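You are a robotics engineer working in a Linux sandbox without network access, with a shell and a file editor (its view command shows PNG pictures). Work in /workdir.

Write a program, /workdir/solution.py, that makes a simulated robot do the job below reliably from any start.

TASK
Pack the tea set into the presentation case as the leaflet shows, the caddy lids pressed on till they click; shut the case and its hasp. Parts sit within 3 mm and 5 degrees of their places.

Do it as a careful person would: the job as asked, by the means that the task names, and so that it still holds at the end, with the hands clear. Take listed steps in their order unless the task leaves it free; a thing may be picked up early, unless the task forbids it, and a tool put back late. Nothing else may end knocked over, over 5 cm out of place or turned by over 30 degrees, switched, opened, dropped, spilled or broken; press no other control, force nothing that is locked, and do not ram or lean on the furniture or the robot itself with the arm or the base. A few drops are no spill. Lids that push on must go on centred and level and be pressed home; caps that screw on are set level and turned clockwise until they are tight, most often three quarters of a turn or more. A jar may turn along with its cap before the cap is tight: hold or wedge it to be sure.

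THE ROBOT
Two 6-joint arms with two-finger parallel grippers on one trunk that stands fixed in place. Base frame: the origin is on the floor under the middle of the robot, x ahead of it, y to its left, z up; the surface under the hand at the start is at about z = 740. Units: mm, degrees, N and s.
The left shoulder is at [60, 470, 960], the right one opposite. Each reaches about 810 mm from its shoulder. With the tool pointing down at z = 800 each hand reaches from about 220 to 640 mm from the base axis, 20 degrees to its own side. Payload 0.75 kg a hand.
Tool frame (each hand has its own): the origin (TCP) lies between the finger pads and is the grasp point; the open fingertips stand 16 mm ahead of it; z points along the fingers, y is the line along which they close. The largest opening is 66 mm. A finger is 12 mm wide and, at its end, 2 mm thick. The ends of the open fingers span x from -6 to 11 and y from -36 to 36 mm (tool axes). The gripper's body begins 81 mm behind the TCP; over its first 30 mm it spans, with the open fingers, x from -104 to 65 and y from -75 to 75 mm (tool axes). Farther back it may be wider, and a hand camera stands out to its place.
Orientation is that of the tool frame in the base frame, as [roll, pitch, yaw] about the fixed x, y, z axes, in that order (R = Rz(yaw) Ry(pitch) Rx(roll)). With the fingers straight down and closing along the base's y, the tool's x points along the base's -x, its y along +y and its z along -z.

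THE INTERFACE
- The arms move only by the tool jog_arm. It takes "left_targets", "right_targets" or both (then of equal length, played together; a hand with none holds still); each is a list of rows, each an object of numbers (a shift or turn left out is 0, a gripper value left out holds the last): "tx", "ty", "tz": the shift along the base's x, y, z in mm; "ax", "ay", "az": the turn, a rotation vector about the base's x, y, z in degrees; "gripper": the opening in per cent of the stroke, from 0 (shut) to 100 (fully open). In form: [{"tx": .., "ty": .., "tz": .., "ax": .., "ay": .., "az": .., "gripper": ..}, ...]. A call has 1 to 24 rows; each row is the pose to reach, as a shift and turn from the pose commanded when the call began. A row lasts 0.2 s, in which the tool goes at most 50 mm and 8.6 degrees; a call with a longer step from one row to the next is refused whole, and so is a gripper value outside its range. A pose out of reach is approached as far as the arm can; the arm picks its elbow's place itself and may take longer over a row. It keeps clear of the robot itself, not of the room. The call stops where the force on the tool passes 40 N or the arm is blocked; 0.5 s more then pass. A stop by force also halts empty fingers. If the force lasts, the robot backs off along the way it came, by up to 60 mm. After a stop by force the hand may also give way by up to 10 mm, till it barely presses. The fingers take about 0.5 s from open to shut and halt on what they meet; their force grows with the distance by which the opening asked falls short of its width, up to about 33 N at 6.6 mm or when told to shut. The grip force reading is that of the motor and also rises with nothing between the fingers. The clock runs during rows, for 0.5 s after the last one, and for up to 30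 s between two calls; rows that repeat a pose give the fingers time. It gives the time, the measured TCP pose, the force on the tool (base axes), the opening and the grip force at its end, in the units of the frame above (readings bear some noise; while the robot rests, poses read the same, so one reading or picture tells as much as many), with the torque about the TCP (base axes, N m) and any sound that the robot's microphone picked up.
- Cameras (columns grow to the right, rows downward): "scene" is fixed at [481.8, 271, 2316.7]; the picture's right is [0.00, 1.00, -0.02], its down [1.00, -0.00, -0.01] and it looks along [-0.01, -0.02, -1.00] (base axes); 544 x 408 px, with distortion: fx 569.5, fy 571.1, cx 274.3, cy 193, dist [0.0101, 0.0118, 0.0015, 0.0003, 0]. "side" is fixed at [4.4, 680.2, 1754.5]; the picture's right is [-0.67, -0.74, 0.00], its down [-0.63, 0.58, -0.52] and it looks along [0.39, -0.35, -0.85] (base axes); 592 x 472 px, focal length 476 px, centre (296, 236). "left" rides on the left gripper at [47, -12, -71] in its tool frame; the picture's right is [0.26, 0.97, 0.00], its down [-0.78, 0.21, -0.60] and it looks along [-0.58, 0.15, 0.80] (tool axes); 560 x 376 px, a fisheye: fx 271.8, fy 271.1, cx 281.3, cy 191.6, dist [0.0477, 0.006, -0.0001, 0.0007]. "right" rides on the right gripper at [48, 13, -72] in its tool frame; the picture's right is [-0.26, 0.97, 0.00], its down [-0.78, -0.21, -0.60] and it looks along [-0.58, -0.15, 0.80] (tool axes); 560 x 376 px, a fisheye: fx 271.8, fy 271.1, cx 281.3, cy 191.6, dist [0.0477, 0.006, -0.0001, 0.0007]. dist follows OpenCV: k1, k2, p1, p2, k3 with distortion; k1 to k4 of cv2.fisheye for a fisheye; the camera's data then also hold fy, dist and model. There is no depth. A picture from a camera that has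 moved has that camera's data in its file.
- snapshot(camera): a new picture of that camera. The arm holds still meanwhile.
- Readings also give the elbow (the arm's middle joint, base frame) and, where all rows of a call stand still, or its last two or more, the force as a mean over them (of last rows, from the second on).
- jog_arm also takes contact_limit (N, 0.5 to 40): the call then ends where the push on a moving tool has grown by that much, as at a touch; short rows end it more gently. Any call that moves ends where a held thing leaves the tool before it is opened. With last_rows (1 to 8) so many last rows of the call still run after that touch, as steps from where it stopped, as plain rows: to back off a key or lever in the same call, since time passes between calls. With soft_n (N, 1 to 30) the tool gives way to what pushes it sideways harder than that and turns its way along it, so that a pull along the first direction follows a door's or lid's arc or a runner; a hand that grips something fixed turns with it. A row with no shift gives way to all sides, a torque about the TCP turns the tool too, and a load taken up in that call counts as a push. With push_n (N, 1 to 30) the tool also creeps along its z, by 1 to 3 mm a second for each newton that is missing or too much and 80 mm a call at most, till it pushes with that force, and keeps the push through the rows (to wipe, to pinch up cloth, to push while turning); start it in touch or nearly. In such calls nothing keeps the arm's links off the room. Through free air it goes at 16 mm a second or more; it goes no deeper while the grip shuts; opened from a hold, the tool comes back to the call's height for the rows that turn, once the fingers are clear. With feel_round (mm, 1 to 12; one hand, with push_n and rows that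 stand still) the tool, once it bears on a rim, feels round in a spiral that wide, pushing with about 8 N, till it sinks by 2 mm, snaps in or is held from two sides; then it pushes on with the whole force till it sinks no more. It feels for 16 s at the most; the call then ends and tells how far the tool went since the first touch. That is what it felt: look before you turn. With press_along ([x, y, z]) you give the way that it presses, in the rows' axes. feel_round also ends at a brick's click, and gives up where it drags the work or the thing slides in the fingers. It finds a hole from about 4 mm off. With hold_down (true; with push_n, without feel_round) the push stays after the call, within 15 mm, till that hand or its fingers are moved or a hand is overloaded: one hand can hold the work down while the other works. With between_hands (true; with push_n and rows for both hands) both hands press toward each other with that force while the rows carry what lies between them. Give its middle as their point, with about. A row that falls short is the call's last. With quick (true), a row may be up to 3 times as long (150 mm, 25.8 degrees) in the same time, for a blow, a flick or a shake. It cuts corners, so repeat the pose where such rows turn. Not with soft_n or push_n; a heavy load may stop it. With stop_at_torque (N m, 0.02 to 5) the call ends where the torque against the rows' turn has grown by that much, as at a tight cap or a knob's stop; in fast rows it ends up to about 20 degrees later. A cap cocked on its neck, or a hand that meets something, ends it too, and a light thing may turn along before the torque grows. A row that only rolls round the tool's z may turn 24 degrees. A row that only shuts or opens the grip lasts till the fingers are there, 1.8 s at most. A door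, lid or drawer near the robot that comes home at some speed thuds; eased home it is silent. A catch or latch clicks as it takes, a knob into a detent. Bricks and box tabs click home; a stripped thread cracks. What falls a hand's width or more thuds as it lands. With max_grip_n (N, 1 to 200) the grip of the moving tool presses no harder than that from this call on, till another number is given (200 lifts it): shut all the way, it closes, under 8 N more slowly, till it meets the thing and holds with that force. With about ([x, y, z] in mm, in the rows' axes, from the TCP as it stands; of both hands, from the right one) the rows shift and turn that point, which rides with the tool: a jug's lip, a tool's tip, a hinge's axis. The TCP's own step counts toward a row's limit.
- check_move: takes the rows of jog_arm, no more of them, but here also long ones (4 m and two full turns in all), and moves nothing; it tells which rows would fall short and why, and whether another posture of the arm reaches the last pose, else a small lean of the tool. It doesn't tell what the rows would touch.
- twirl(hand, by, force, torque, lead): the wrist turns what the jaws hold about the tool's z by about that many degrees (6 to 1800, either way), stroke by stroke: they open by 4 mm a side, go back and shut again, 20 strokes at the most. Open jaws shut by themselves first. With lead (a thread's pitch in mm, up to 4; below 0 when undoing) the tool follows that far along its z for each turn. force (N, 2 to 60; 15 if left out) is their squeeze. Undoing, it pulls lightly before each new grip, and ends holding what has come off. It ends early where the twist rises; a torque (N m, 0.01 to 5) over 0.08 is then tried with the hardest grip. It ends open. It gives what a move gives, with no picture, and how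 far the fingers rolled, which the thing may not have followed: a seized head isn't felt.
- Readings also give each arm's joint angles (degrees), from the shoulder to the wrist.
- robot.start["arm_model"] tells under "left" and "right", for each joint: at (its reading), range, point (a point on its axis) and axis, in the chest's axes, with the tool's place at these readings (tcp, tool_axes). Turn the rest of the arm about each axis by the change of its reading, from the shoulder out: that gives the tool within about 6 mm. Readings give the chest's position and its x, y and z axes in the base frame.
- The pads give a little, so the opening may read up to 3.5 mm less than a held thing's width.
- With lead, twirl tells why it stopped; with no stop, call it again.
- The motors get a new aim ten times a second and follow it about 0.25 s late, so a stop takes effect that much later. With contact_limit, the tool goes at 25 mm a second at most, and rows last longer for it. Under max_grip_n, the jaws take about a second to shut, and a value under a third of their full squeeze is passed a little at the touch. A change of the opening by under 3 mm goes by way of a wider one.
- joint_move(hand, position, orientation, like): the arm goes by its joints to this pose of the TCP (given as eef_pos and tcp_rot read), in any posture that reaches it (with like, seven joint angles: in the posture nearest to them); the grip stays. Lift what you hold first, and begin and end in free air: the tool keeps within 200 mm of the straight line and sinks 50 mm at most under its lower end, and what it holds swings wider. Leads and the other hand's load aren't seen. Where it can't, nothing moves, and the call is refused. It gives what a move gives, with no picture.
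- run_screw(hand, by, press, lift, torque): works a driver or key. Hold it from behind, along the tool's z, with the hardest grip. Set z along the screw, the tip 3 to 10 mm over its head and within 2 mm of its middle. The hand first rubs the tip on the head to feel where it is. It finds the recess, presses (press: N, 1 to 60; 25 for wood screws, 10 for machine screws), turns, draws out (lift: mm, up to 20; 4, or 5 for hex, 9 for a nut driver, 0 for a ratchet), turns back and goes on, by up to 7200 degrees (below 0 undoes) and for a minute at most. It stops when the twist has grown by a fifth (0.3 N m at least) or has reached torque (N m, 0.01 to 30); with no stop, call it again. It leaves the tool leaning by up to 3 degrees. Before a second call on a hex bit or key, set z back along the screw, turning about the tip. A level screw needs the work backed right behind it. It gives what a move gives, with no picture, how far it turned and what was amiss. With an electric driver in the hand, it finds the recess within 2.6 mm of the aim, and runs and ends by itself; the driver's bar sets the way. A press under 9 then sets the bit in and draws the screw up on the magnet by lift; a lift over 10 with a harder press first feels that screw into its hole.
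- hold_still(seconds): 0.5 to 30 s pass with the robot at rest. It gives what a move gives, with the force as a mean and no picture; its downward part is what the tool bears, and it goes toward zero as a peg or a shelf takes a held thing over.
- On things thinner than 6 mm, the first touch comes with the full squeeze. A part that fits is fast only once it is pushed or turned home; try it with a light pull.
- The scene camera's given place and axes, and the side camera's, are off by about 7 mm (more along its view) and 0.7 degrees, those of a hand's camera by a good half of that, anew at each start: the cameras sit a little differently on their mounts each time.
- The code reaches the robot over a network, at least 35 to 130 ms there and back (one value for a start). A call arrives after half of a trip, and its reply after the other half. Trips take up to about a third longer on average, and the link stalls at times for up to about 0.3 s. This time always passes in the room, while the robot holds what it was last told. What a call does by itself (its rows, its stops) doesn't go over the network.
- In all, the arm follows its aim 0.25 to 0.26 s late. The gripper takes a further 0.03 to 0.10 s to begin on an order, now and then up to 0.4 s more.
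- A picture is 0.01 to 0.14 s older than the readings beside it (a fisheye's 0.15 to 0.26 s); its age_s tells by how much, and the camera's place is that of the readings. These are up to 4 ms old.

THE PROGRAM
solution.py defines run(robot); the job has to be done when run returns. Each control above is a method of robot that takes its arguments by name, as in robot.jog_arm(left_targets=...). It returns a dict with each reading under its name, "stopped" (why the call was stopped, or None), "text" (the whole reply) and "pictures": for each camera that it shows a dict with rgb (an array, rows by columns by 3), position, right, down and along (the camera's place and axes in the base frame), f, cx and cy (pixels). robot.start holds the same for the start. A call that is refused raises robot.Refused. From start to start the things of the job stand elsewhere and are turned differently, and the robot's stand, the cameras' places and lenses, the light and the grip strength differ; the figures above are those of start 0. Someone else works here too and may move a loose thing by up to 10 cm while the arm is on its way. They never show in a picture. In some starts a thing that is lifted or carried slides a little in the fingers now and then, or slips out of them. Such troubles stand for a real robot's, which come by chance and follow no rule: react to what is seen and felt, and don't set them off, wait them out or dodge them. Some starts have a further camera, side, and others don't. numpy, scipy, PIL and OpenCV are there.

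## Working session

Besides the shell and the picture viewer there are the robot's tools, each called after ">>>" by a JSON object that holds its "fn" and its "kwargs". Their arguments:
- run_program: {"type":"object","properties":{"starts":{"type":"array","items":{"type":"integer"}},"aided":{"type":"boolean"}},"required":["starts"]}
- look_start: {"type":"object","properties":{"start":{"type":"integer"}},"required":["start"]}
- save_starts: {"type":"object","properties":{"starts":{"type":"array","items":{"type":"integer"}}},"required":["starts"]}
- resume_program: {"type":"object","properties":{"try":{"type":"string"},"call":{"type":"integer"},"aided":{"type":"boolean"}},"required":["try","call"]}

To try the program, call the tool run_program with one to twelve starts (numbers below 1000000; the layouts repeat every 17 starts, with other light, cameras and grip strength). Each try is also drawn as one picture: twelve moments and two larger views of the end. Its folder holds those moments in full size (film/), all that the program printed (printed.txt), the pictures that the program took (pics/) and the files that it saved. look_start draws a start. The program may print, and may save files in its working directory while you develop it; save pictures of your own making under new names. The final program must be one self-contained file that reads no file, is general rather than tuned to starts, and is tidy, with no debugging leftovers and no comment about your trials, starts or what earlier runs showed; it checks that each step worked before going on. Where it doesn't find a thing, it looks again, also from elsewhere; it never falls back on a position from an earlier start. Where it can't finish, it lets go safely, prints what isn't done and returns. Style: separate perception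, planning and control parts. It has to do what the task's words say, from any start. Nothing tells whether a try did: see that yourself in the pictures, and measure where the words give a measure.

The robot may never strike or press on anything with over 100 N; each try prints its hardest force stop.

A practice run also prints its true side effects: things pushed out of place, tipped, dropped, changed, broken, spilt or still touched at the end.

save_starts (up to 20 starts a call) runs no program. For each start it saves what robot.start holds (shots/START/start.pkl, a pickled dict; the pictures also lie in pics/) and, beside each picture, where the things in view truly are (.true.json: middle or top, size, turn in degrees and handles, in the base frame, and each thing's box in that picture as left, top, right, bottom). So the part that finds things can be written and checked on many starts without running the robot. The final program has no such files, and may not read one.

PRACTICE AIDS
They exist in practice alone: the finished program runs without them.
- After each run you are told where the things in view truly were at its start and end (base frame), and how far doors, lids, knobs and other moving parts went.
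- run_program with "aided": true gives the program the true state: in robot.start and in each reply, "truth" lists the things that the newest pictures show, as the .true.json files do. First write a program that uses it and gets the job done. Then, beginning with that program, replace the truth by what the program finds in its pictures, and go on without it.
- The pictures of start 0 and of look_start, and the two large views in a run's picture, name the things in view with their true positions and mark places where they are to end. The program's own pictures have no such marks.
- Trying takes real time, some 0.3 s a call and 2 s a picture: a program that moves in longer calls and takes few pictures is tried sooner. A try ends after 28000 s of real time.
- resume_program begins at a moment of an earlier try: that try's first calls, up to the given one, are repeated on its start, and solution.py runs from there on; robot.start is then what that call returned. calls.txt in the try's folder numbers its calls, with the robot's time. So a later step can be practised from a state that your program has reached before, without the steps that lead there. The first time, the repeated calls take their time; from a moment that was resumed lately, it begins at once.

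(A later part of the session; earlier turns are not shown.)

View /workdir/runs/002_start3/pics/000_scene.png

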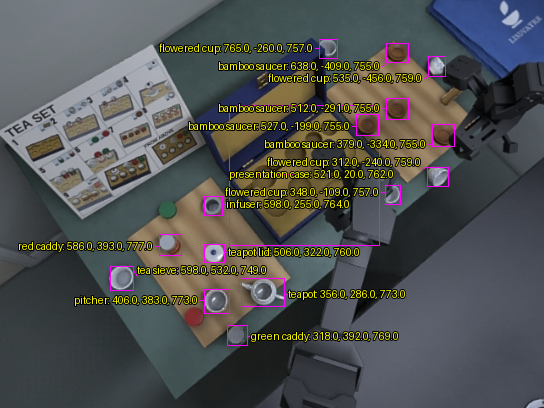

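View /workdir/v/a.png

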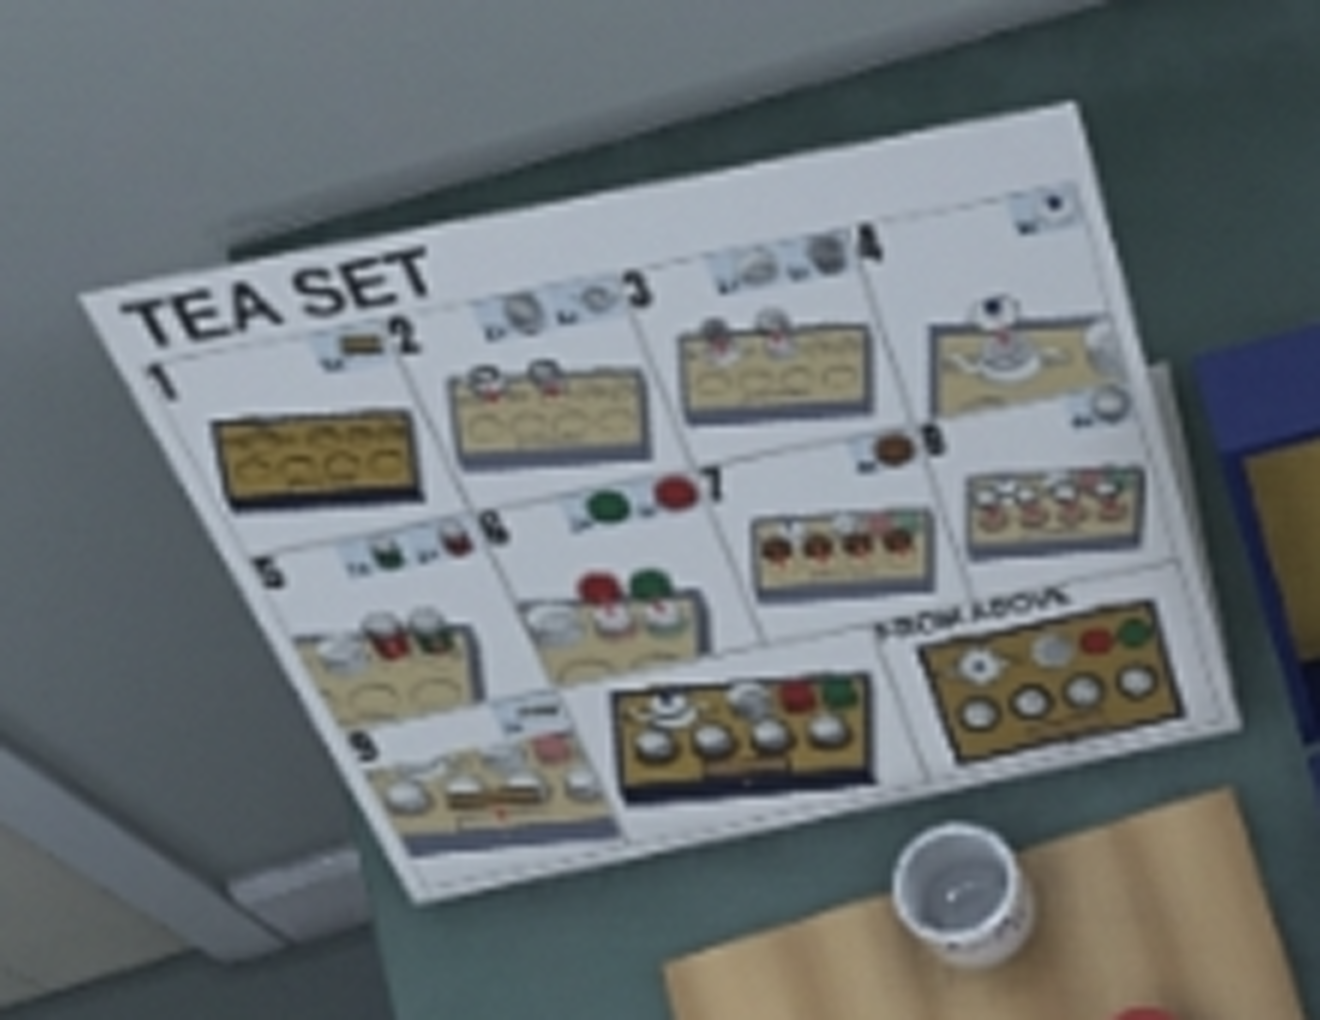

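```bash
cd /workdir; cat > solution.py <<'EOF'
import numpy as np, time, os, sys
from scipy.spatial.transform import Rotation as Rot
def Rm(rpy): return Rot.from_euler('xyz',rpy,degrees=True)
class Arm:
    def __init__(s,robot,name):
        s.r=robot; s.n=name; s.last=robot.start
        s.p=np.array(robot.start[name+'_eef_pos'],float); s.R=Rm(robot.start[name+'_tcp_rot'])
    def go(s,p,R=None,grip=None,step=40,**kw):
        R=R or s.R
        d=np.array(p,float)-s.p; rv=(R*s.R.inv()).as_rotvec(degrees=True)
        n=max(1,int(np.ceil(max(np.linalg.norm(d)/step,np.linalg.norm(rv)/8))))
        rows=[]
        for i in range(1,n+1):
            a=d*i/n; b=rv*i/n
            row=dict(tx=a[0],ty=a[1],tz=a[2],ax=b[0],ay=b[1],az=b[2])
            if grip is not None: row['gripper']=grip
            rows.append({k:float(v) for k,v in row.items()})
        t=time.time()
        o=s.r.jog_arm(**{s.n+'_targets':rows},**kw)
        s.p=np.array(p,float); s.R=R; s.last=o
        print('go',s.n,np.round(p),n,'rows',round(time.time()-t,2),'s', list(o['pictures']), o['stopped'], o['time_s'], o[s.n+'_eef_pos'],o[s.n+'_tcp_rot'],o[s.n+'_force'])
        return o
def down(yaw=0,pitch=0): return Rot.from_euler('z',yaw,degrees=True)*Rot.from_euler('y',pitch,degrees=True)*Rm([180,0,180])
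def run(robot):
    print(os.getcwd(), os.listdir('.'), sys.version, dir(robot))
    print(robot.start.get('truth'))
    L=Arm(robot,'left'); R=Arm(robot,'right')
    o=L.go([500,500,1050],down())
    print(o['text']); print([k for k in o])
    def snap(c):
        t=time.time(); o=robot.snapshot(camera=c); print('snap',c,round(time.time()-t,2),o['time_s'] if 'time_s' in o else None); return o
    o=snap('left'); print(o['text']); print([k for k in o])
    L.go([640,520,1010],down(0,-20)); snap('left')
    L.go([680,440,1000],down(0,-20)); snap('left')
    L.go([680,600,1000],down(0,-20)); snap('left')
    L.go([670,600,900],down(0,-10)); snap('left')
    L.go([670,500,900],down(0,-10)); snap('left')
    L.go([660,420,920],down(0,-10)); snap('left')
    L.go([500,500,1000],down())
    L.go([340,543,860],down()); snap('left')
    L.go([420,557,860],down()); snap('left')
    L.go([580,600,860],down()); snap('left')
    L.go([494,440,880],down()); snap('left')
    L.go([260,420,900],down()); snap('left')
    L.go([300,600,1050],down())
    R.go([340,-150,830],down()); snap('right')
    R.go([400,-230,830],down()); snap('right')
    R.go([380,-100,1000],down())
    R.go([470,130,960],down(40)); snap('right')
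    R.go([480,100,860],down(80)); snap('right')
    R.go([470,30,860],down(80)); snap('right')
    snap('scene'); snap('side')
EOF
```

```text
(no output)
```

>>> {"fn": "run_program", "kwargs": {"starts": [0], "aided": true}}

```text
start 0: the program ran to its end; ended at 34 s after 39 calls; force stops 0; side effects: none; picture: runs/003_start0/film.png
truly, at the start (base frame, mm): presentation case middle [495.0, 180.0, 762.0], turned -9.0 degrees; teapot middle [343.0, 543.0, 773.0], turned -90.0 degrees; infuser middle [256.0, 389.0, 757.0], turned 88.0 degrees; teapot lid middle [622.0, 674.0, 752.0], turned -16.0 degrees; pitcher middle [424.0, 557.0, 773.0], turned -70.0 degrees; tea sieve middle [494.0, 405.0, 757.0], turned 65.0 degrees; red caddy middle [580.0, 601.0, 777.0], turned -177.0 degrees; green caddy middle [595.0, 396.0, 777.0], turned -166.0 degrees; bamboo saucer middle [328.0, -13.0, 754.0], turned -47.0 degrees; flowered cup middle [619.0, 2.0, 757.0], turned 177.0 degrees; bamboo saucer middle [395.0, -332.0, 747.0], turned -3.0 degrees; flowered cup middle [570.0, -162.0, 765.0], turned -88.0 degrees; bamboo saucer middle [430.0, -61.0, 755.0], turned -90.0 degrees; flowered cup middle [401.0, -224.0, 765.0], turned -98.0 degrees; bamboo saucer middle [381.0, -142.0, 755.0], turned -2.0 degrees; flowered cup middle [684.0, -176.0, 757.0], turned -161.0 degrees
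truly, at the end (base frame, mm): presentation case middle [494.0, 180.0, 762.0], turned -9.0 degrees; teapot middle [338.0, 481.0, 773.0], turned -86.0 degrees; infuser middle [256.0, 389.0, 757.0], turned 88.0 degrees; teapot lid middle [622.0, 674.0, 752.0], turned -16.0 degrees; pitcher middle [424.0, 557.0, 773.0], turned -70.0 degrees; tea sieve middle [494.0, 405.0, 757.0], turned 65.0 degrees; red caddy middle [580.0, 601.0, 777.0], turned -177.0 degrees; green caddy middle [595.0, 396.0, 777.0], turned -166.0 degrees; bamboo saucer middle [328.0, -13.0, 754.0], turned -47.0 degrees; flowered cup middle [619.0, 2.0, 757.0], turned 177.0 degrees; bamboo saucer middle [395.0, -332.0, 747.0], turned -3.0 degrees; flowered cup middle [570.0, -162.0, 765.0], turned -88.0 degrees; bamboo saucer middle [430.0, -61.0, 755.0], turned -90.0 degrees; flowered cup middle [401.0, -224.0, 765.0], turned -98.0 degrees; bamboo saucer middle [381.0, -142.0, 755.0], turned -2.0 degrees; flowered cup middle [684.0, -176.0, 757.0], turned -161.0 degrees
  520 1010] 4 rows 1.22 s [] None 3.7 [636.8, 518.2, 1006.9] [-179.5, 19.2, 179.8] [-11.0, -1.4, -2.9]
snap left 2.21 None
go left [ 680  440 1000] 3 rows 1.2 s [] None 5.1 [677.9, 436.8, 1001.0] [-179.5, 20.0, 179.4] [-15.7, 0.2, -4.3]
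snap left 2.11 None
go left [ 680  600 1000] 4 rows 1.48 s [] None 6.7 [674.4, 593.6, 990.8] [-179.2, 18.8, -179.4] [-2.6, -1.0, -0.5]
snap left 1.53 None
go left [670 600 900] 3 rows 1.11 s [] None 8.1 [666.0, 591.3, 897.6] [-179.2, 10.1, -179.8] [-12.8, -2.7, -1.7]
snap left 2.26 None
go left [670 500 900] 3 rows 1.11 s [] None 9.4 [663.1, 486.5, 880.4] [-179.2, 8.2, 179.6] [17.8, 0.9, -1.1]
snap left 1.84 None
go left [660 420 920] 3 rows 1.26 s [] None 10.8 [656.2, 416.7, 899.5] [-179.7, 8.7, -179.7] [16.8, -0.6, -1.9]
snap left 2.31 None
go left [ 500  500 1000] 5 rows 1.86 s [] None 12.6 [500.4, 491.6, 992.3] [-179.4, -0.4, -179.7] [10.3, 0.4, 0.0]
go left [340 543 860] 6 rows 1.97 s [] None 14.4 [337.3, 534.0, 862.5] [-179.2, -0.5, 179.9] [6.4, 1.3, -2.2]
snap left 1.85 None
go left [420 557 860] 3 rows 1.53 s [] None 15.8 [414.7, 548.4, 862.4] [-179.3, 0.1, 179.9] [-6.6, -1.2, -0.3]
snap left 1.73 None
go left [580 600 860] 5 rows 1.72 s [] None 17.6 [572.9, 587.3, 856.7] [-179.1, -0.1, 179.9] [-11.0, -2.8, 0.7]
snap left 1.77 None
go left [494 440 880] 5 rows 1.69 s [] None 19.4 [490.3, 433.0, 873.2] [-179.5, -1.0, -179.7] [10.4, 1.1, -1.5]
snap left 1.87 None
go left [260 420 900] 6 rows 1.9 s [] None 21.4 [259.6, 411.2, 902.0] [-179.5, 0.3, 180.0] [4.9, -0.1, -2.1]
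snap left 2.73 None
go left [ 300  600 1050] 6 rows 1.51 s [] None 23.4 [296.9, 589.1, 1049.2] [-179.3, 0.2, -180.0] [-3.8, -2.6, -4.0]
go right [ 340 -150  830] 6 rows 1.62 s [] None 25.2 [338.5, -153.4, 828.1] [-179.4, -0.3, -179.8] [5.9, 7.4, -3.3]
snap right 1.98 None
go right [ 400 -230  830] 3 rows 1.08 s [] None 26.6 [395.0, -233.9, 828.0] [-179.9, -0.8, 179.8] [7.2, 5.7, -3.2]
snap right 2.17 None
go right [ 380 -100 1000] 6 rows 1.53 s [] None 28.6 [378.2, -101.7, 1003.4] [179.6, -0.1, -179.8] [-7.7, -7.7, -2.8]
go right [470 130 960] 7 rows 1.26 s [] None 29.9 [406.8, -29.3, 990.1] [179.7, 0.0, -168.0] [-3.6, -3.2, -0.5]
snap right 1.9 None
go right [480 100 860] 6 rows 1.47 s [] None 31.9 [416.1, -60.8, 878.6] [178.8, -1.6, -127.9] [12.0, 13.2, -1.1]
snap right 2.71 None
go right [470  30 860] 2 rows 1.15 s [] None 33.1 [408.3, -131.0, 881.6] [178.7, -1.4, -127.9] [8.6, 8.3, -1.8]
snap right 1.92 None
snap scene 1.1 None
snap side 1.11 None
```

```bash
cd /workdir; ls -R runs/003_start0; head -c 6000 runs/003_start0/printed.txt | cut -c1-700; cat runs/003_start0/calls.txt | cut -c1-200 | head -50
```

```text
runs/003_start0:
calls.txt
film
film.png
pics
printed.txt
solution.py

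runs/003_start0/film:
00_0s.png
01_5s.png
02_5s.png
03_11s.png
04_16s.png
05_21s.png
06_21s.png
07_27s.png
08_32s.png
09_33s.png
10_33s.png
11_34s.png

runs/003_start0/pics:
000_left.json
000_left.png
000_right.json
000_right.png
000_scene.json
000_scene.png
000_side.json
000_side.png
002_left.json
002_left.png
004_left.json
004_left.png
007_left.json
007_left.png
009_left.json
009_left.png
011_left.json
011_left.png
013_left.json
013_left.png
016_left.json
016_left.png
019_left.json
019_left.png
021_left.json
021_left.png
024_left.json
024_left.png
026_left.json
026_left.png
029_left.json
029_left.png
032_right.json
032_right.png
035_right.json
035_right.png
038_right.json
038_right.png
041_right.json
041_right.png
043_right.json
043_right.png
044_scene.json
044_scene.png
045_side.json
045_side.png
/workdir/runs/003_start0 ['.link', 'solution.py', 'printed.txt', 'pics'] 3.13.15 (main, Aug  5 2026, 12:25:43) [GCC 15.3.0] ['Refused', '__class__', '__delattr__', '__dict__', '__dir__', '__doc__', '__eq__', '__firstlineno__', '__format__', '__ge__', '__getattr__', '__getattribute__', '__getstate__', '__gt__', '__hash__', '__init__', '__init_subclass__', '__le__', '__lt__', '__module__', '__ne__', '__new__', '__reduce__', '__reduce_ex__', '__repr__', '__setattr__', '__sizeof__', '__static_attributes__', '__str__', '__subclasshook__', '__weakref__', '_answer', '_n', 'start']
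[{'name': 'presentation case', 'centre': [495.0, 180.0, 762.0], 'size': [326.0, 213.0, 45.0], 'yaw': -9.0, 'tilt': 0, 'foot_top_z': [740.0, 785.0]}, {'name': 'teapot', 'centre': [343.0, 543.0, 773.0], 'size': [109.0, 60.0, 50.0], 'yaw': -90.0, 'tilt': 0, 'foot_top_z': [748.0, 798.0]}, {'name': 'infuser', 'centre': [256.0, 389.0, 757.0], 'size': [46.0, 46.0, 33.0], 'yaw': 88.0, 'tilt': 91, 'foot_top_z': [729.0, 785.0]}, {'name': 'teapot lid', 'centre': [622.0, 674.0, 752.0], 'size': [46.0, 46.0, 24.0], 'yaw': -16.0, 'tilt': 0, 'foot_top_z': [740.0, 764.0]}, {'name': 'pitcher', 'centre': [424.0, 557.0, 773.0], 'size': [52.0, 52.0, 50.0], 'yaw': -70.0, 'tilt': 0, 'foot_top_z': [748.0, 798.0]}, 
go left [ 500  500 1050] 7 rows 1.7 s [] None 2.1 [497.3, 501.1, 1050.1] [-179.7, 0.0, -179.7] [-9.4, -0.4, -4.5]
time_s: 2.1
left_eef_pos: [497.3, 501.1, 1050.1]
left_tcp_rot: [-179.7, 0.0, -179.7]
left_force: [-9.4, -0.4, -4.5]
left_moment: [0.07, -0.2, 0.03]
left_finger_gap: 66.1
left_finger_force: 0.1
left_joint angles: [-4.2, 15.9, 0.0, 70.8, 0.2, 93.4, -3.9]
left_elbow: [201.8, 479.2, 1230.3]
right_eef_pos: [352.0, -31.0, 1006.2]
right_tcp_rot: [-179.1, -0.3, -179.9]
right_force: [-2.5, -4.1, -1.7]
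right_moment: [0.11, -0.01, 0.0]
right_finger_gap: 65.9
right_finger_force: 0.1
right_joint angles: [56.5, 38.9, 0.0, 41.6, -0.2, 100.5, 56.2]
right_elbow: [189.3, -274.1, 1155.2]
left joints allow a turn about the tool's z of: [170.0, -180.0]
chest position: [-0.1, -0.2, 960.0]
chest axes: [[1.0, 0.0, 0.0], [0.0, 1.0, 0.0], [0.0, 0.0, 1.0]]
['stopped', 'text', 'time_s', 'left_eef_pos', 'left_tcp_rot', 'left_force', 'left_moment', 'left_finger_gap', 'left_finger_force', 'left_joint angles', 'left_elbow', 'right_eef_pos', 'right_tcp_rot', 'right_force', 'right_moment', 'right_finger_gap', 'right_finger_force', 'right_joint angles', 'right_elbow', "left joints allow a turn about the tool's z of", 'chest position', 'chest axes', 'truth', 'pictures']
snap left 1.98 None
taken
['stopped', 'text', 'taken', 'truth', 'pictures']
go left [ 640  520 1010] 4 rows 1.22 s [] None 3.7 [636.8, 518.2, 1006.9] [-179.5, 19.2, 179.8] [-11.0, -1.4, -2.9]
snap left 2.21 None
go left [ 680  440 1000] 3 rows 1.2 s [] None 5.1 [677.9, 436.8, 1001.0] [-179.5, 20.0, 179.4] [-15.7, 0.2, -4.3]
snap left 2.11 None
go left [ 680  600 1000] 4 rows 1.48 s [] None 6.7 [674.4, 593.6, 990.8] [-179.2, 18.8, -179.4] [-2.6, -1.0, -0.5]
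snap left 1.53 None
go left [670 600 900] 3 rows 1.11 s [] None 8.1 [666.0, 591.3, 897.6] [-179.2, 10.1, -179.8] [-12.8, -2.7, -1.7]
snap left 2.26 None
go left [670 500 900] 3 rows 1.11 s [] None 9.4 [663.1, 486.5, 880.4] [-179.2, 8.2, 179.6] [17.8, 0.9, -1.1]
snap left 1.84 None
go left [660 420 920] 3 rows 1.26 s [] None 10.8 [656.2, 416.7, 899.5] [-179.7, 8.7, -179.7] [16.8, -0.6, -1.9]
snap left 2.31 None
go left [ 500  500 1000] 5 rows 1.86 s [] None 12.6 [500.4, 491.6, 992.3] [-179.4, -0.4, -179.7] [10.3, 0.4, 0.0]
go left [340 543 860] 6 rows 1.97 s [] None 14.4 [337.3, 534.0, 862.5] [-179.2, -0.5, 179.9] [6.4, 1.3, -2.2]
snap left 1.85 None
go left [420 557 860] 3 rows 1.53 s [] None 15.8 [414.7, 548.4, 862.4] [-179.3, 0.1, 179.9] [-6.6, -1.2, -0.3]
snap left 1.73 None
go left [580 600 860] 5 rows 1.72 s [] None 17.6 [572.9, 587.3, 856.7] [-179.1, -0.1, 179.9] [-11.0, -2.8, 0.7]
snap left 1.77 None
go left [494 440 880] 5 rows 1.69 s [] None 19.4 [490.3, 433.0, 873.2] [-179.5, -1.0, -179.7] [10.4, 1.1, -1.5]
snap left 1.87 None
go left [260 420 900] 6 rows 1.9 s [] None 21.4 [259.6, 411.2, 902.0] [-179.5, 0.3, 180.0] [4.9, -0.1, -2.1]
snap left 2.73 None
go left [ 300  600 1050] 6 rows 1.51 s [] None 23.4 [296.9, 589.1, 1049.2] [-179.3, 0.2, -180.0] [-3.8, -2.6, -4.0]
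go right [ 340 -150  830] 6 rows 1.62 s [] None 25.2 [338.5, -153.4, 828.1] [-179.4, -0.3, -179.8] [5.9, 7.4, -3.3]
snap right 1.9
1 2.1 s jog_arm
2 2.3 s snapshot
3 3.7 s jog_arm
4 3.8 s snapshot
5 5.1 s jog_arm
6 5.2 s snapshot
7 6.7 s jog_arm
8 6.8 s snapshot
9 8.1 s jog_arm
10 8.2 s snapshot
11 9.4 s jog_arm
12 9.6 s snapshot
13 10.8 s jog_arm
14 11.0 s snapshot
15 12.6 s jog_arm
16 14.4 s jog_arm
17 14.6 s snapshot
18 15.8 s jog_arm
19 16.0 s snapshot
20 17.6 s jog_arm
21 17.7 s snapshot
22 19.4 s jog_arm
23 19.5 s snapshot
24 21.4 s jog_arm
25 21.5 s snapshot
26 23.4 s jog_arm
27 25.2 s jog_arm
28 25.3 s snapshot
29 26.6 s jog_arm
30 26.8 s snapshot
31 28.6 s jog_arm
32 29.9 s jog_arm
33 30.0 s snapshot
34 31.9 s jog_arm
35 32.0 s snapshot
36 33.1 s jog_arm
37 33.2 s snapshot
38 33.4 s snapshot
39 33.5 s snapshot
```

View /workdir/runs/003_start0/film.png

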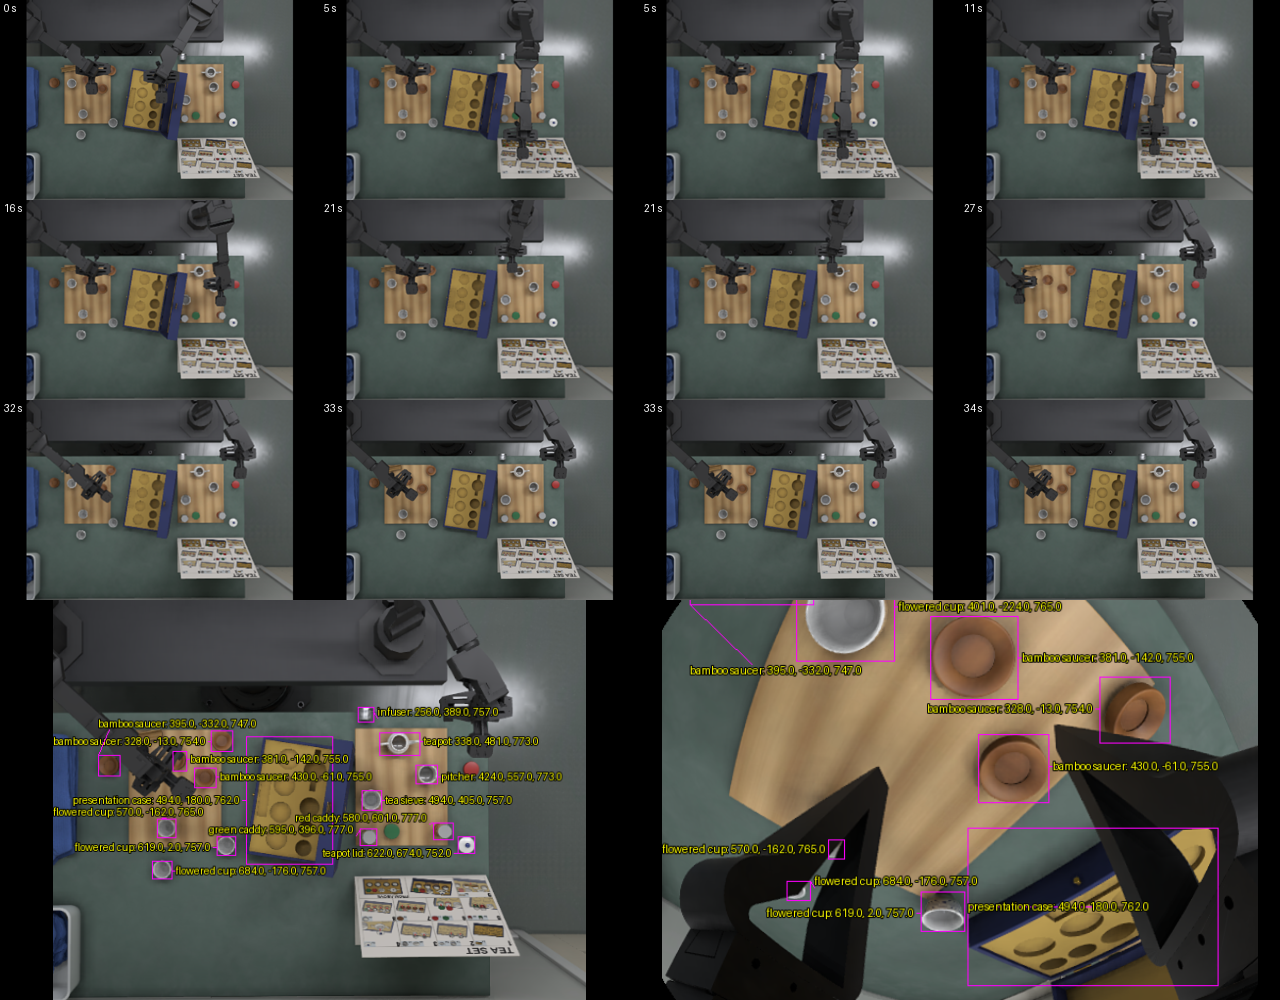

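```bash
cd /workdir; cat > mont.py <<'EOF'
import sys,cv2,numpy as np
def mont(files,out,cols=2,scale=1.0,label=True):
    ims=[]
    for f in files:
        im=cv2.imread(f) if isinstance(f,str) else f
        im=cv2.resize(im,None,fx=scale,fy=scale,interpolation=cv2.INTER_CUBIC if scale>1 else cv2.INTER_AREA)
        if label and isinstance(f,str): cv2.putText(im,f.split('/')[-1][:-4],(4,14),0,0.5,(0,255,255),1)
        ims.append(im)
    h=max(i.shape[0] for i in ims); w=max(i.shape[1] for i in ims)
    rows=(len(ims)+cols-1)//cols
    M=np.zeros((rows*h,cols*w,3),np.uint8)
    for k,i in enumerate(ims): M[k//cols*h:k//cols*h+i.shape[0],k%cols*w:k%cols*w+i.shape[1]]=i
    cv2.imwrite(out,M)
if __name__=='__main__':
    mont(sys.argv[4:],sys.argv[1],int(sys.argv[2]),float(sys.argv[3]))
EOF
P=runs/003_start0/pics; python3 mont.py v/a.png 2 1.6 $P/004_left.png $P/007_left.png $P/009_left.png $P/011_left.png $P/013_left.png $P/016_left.png;  python3 mont.py v/b.png 3 1 $P/019_left.png $P/021_left.png $P/024_left.png $P/026_left.png $P/029_left.png $P/032_right.png $P/035_right.png $P/038_right.png $P/043_right.png
```

```text
(no output)
```

View /workdir/v/a.png

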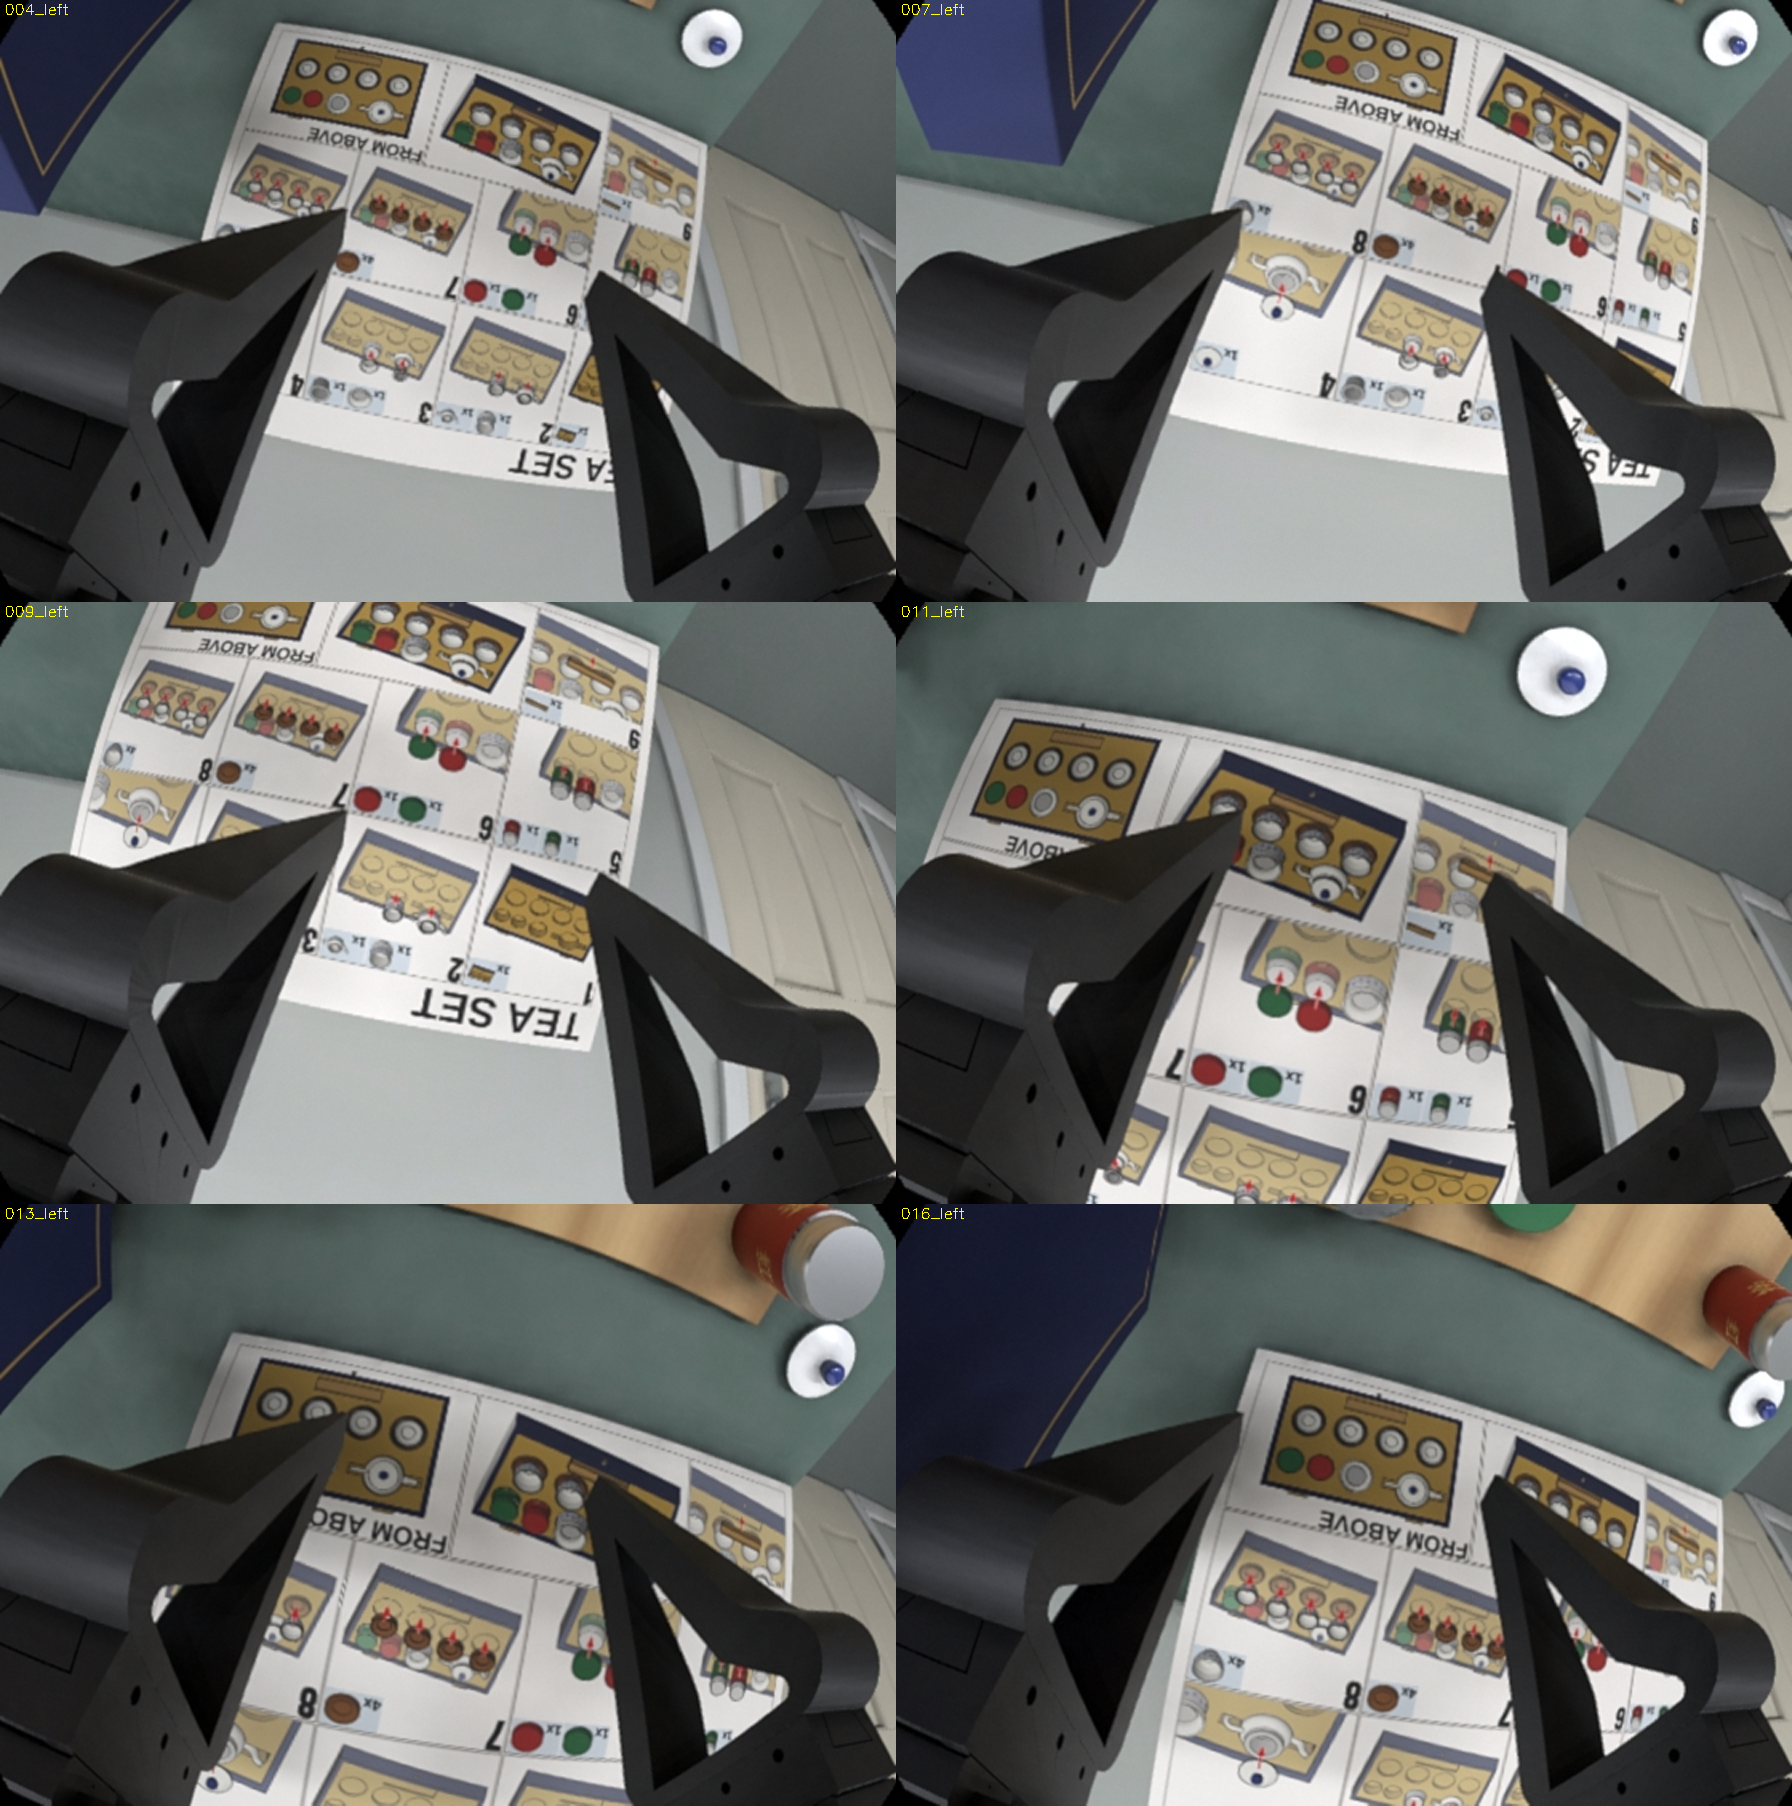

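View /workdir/v/b.png

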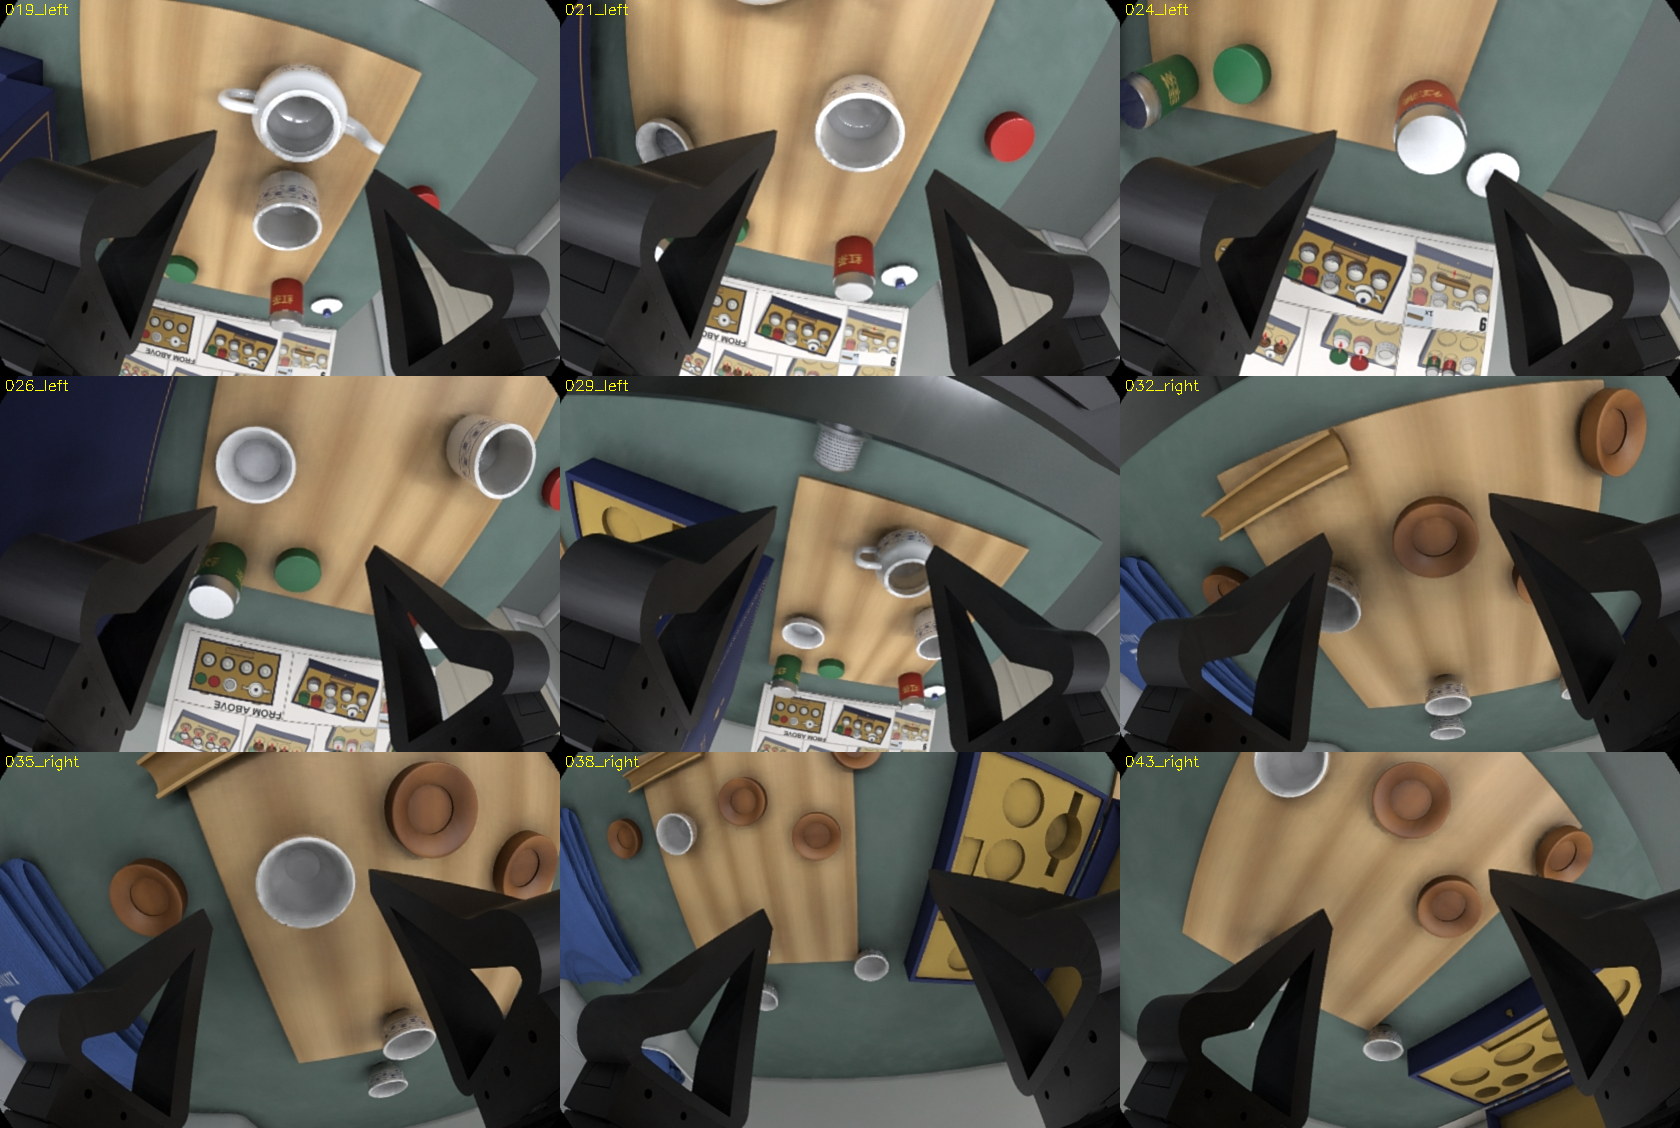

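```bash
cd /workdir; python3 -c "
import cv2,numpy as np
from mont import mont
P='runs/003_start0/pics/'
def c(f,x0,y0,x1,y1,s): return cv2.resize(cv2.imread(P+f)[y0:y1,x0:x1][::-1,::-1],None,fx=s,fy=s,interpolation=cv2.INTER_LANCZOS4)
mont([c('016_left.png',170,90,380,250,4),c('016_left.png',170,200,380,376,4),c('011_left.png',170,80,420,250,3.4),c('009_left.png',200,0,420,140,3.8)],'v/a.png',2,1)
"
```

```text
(no output)
```

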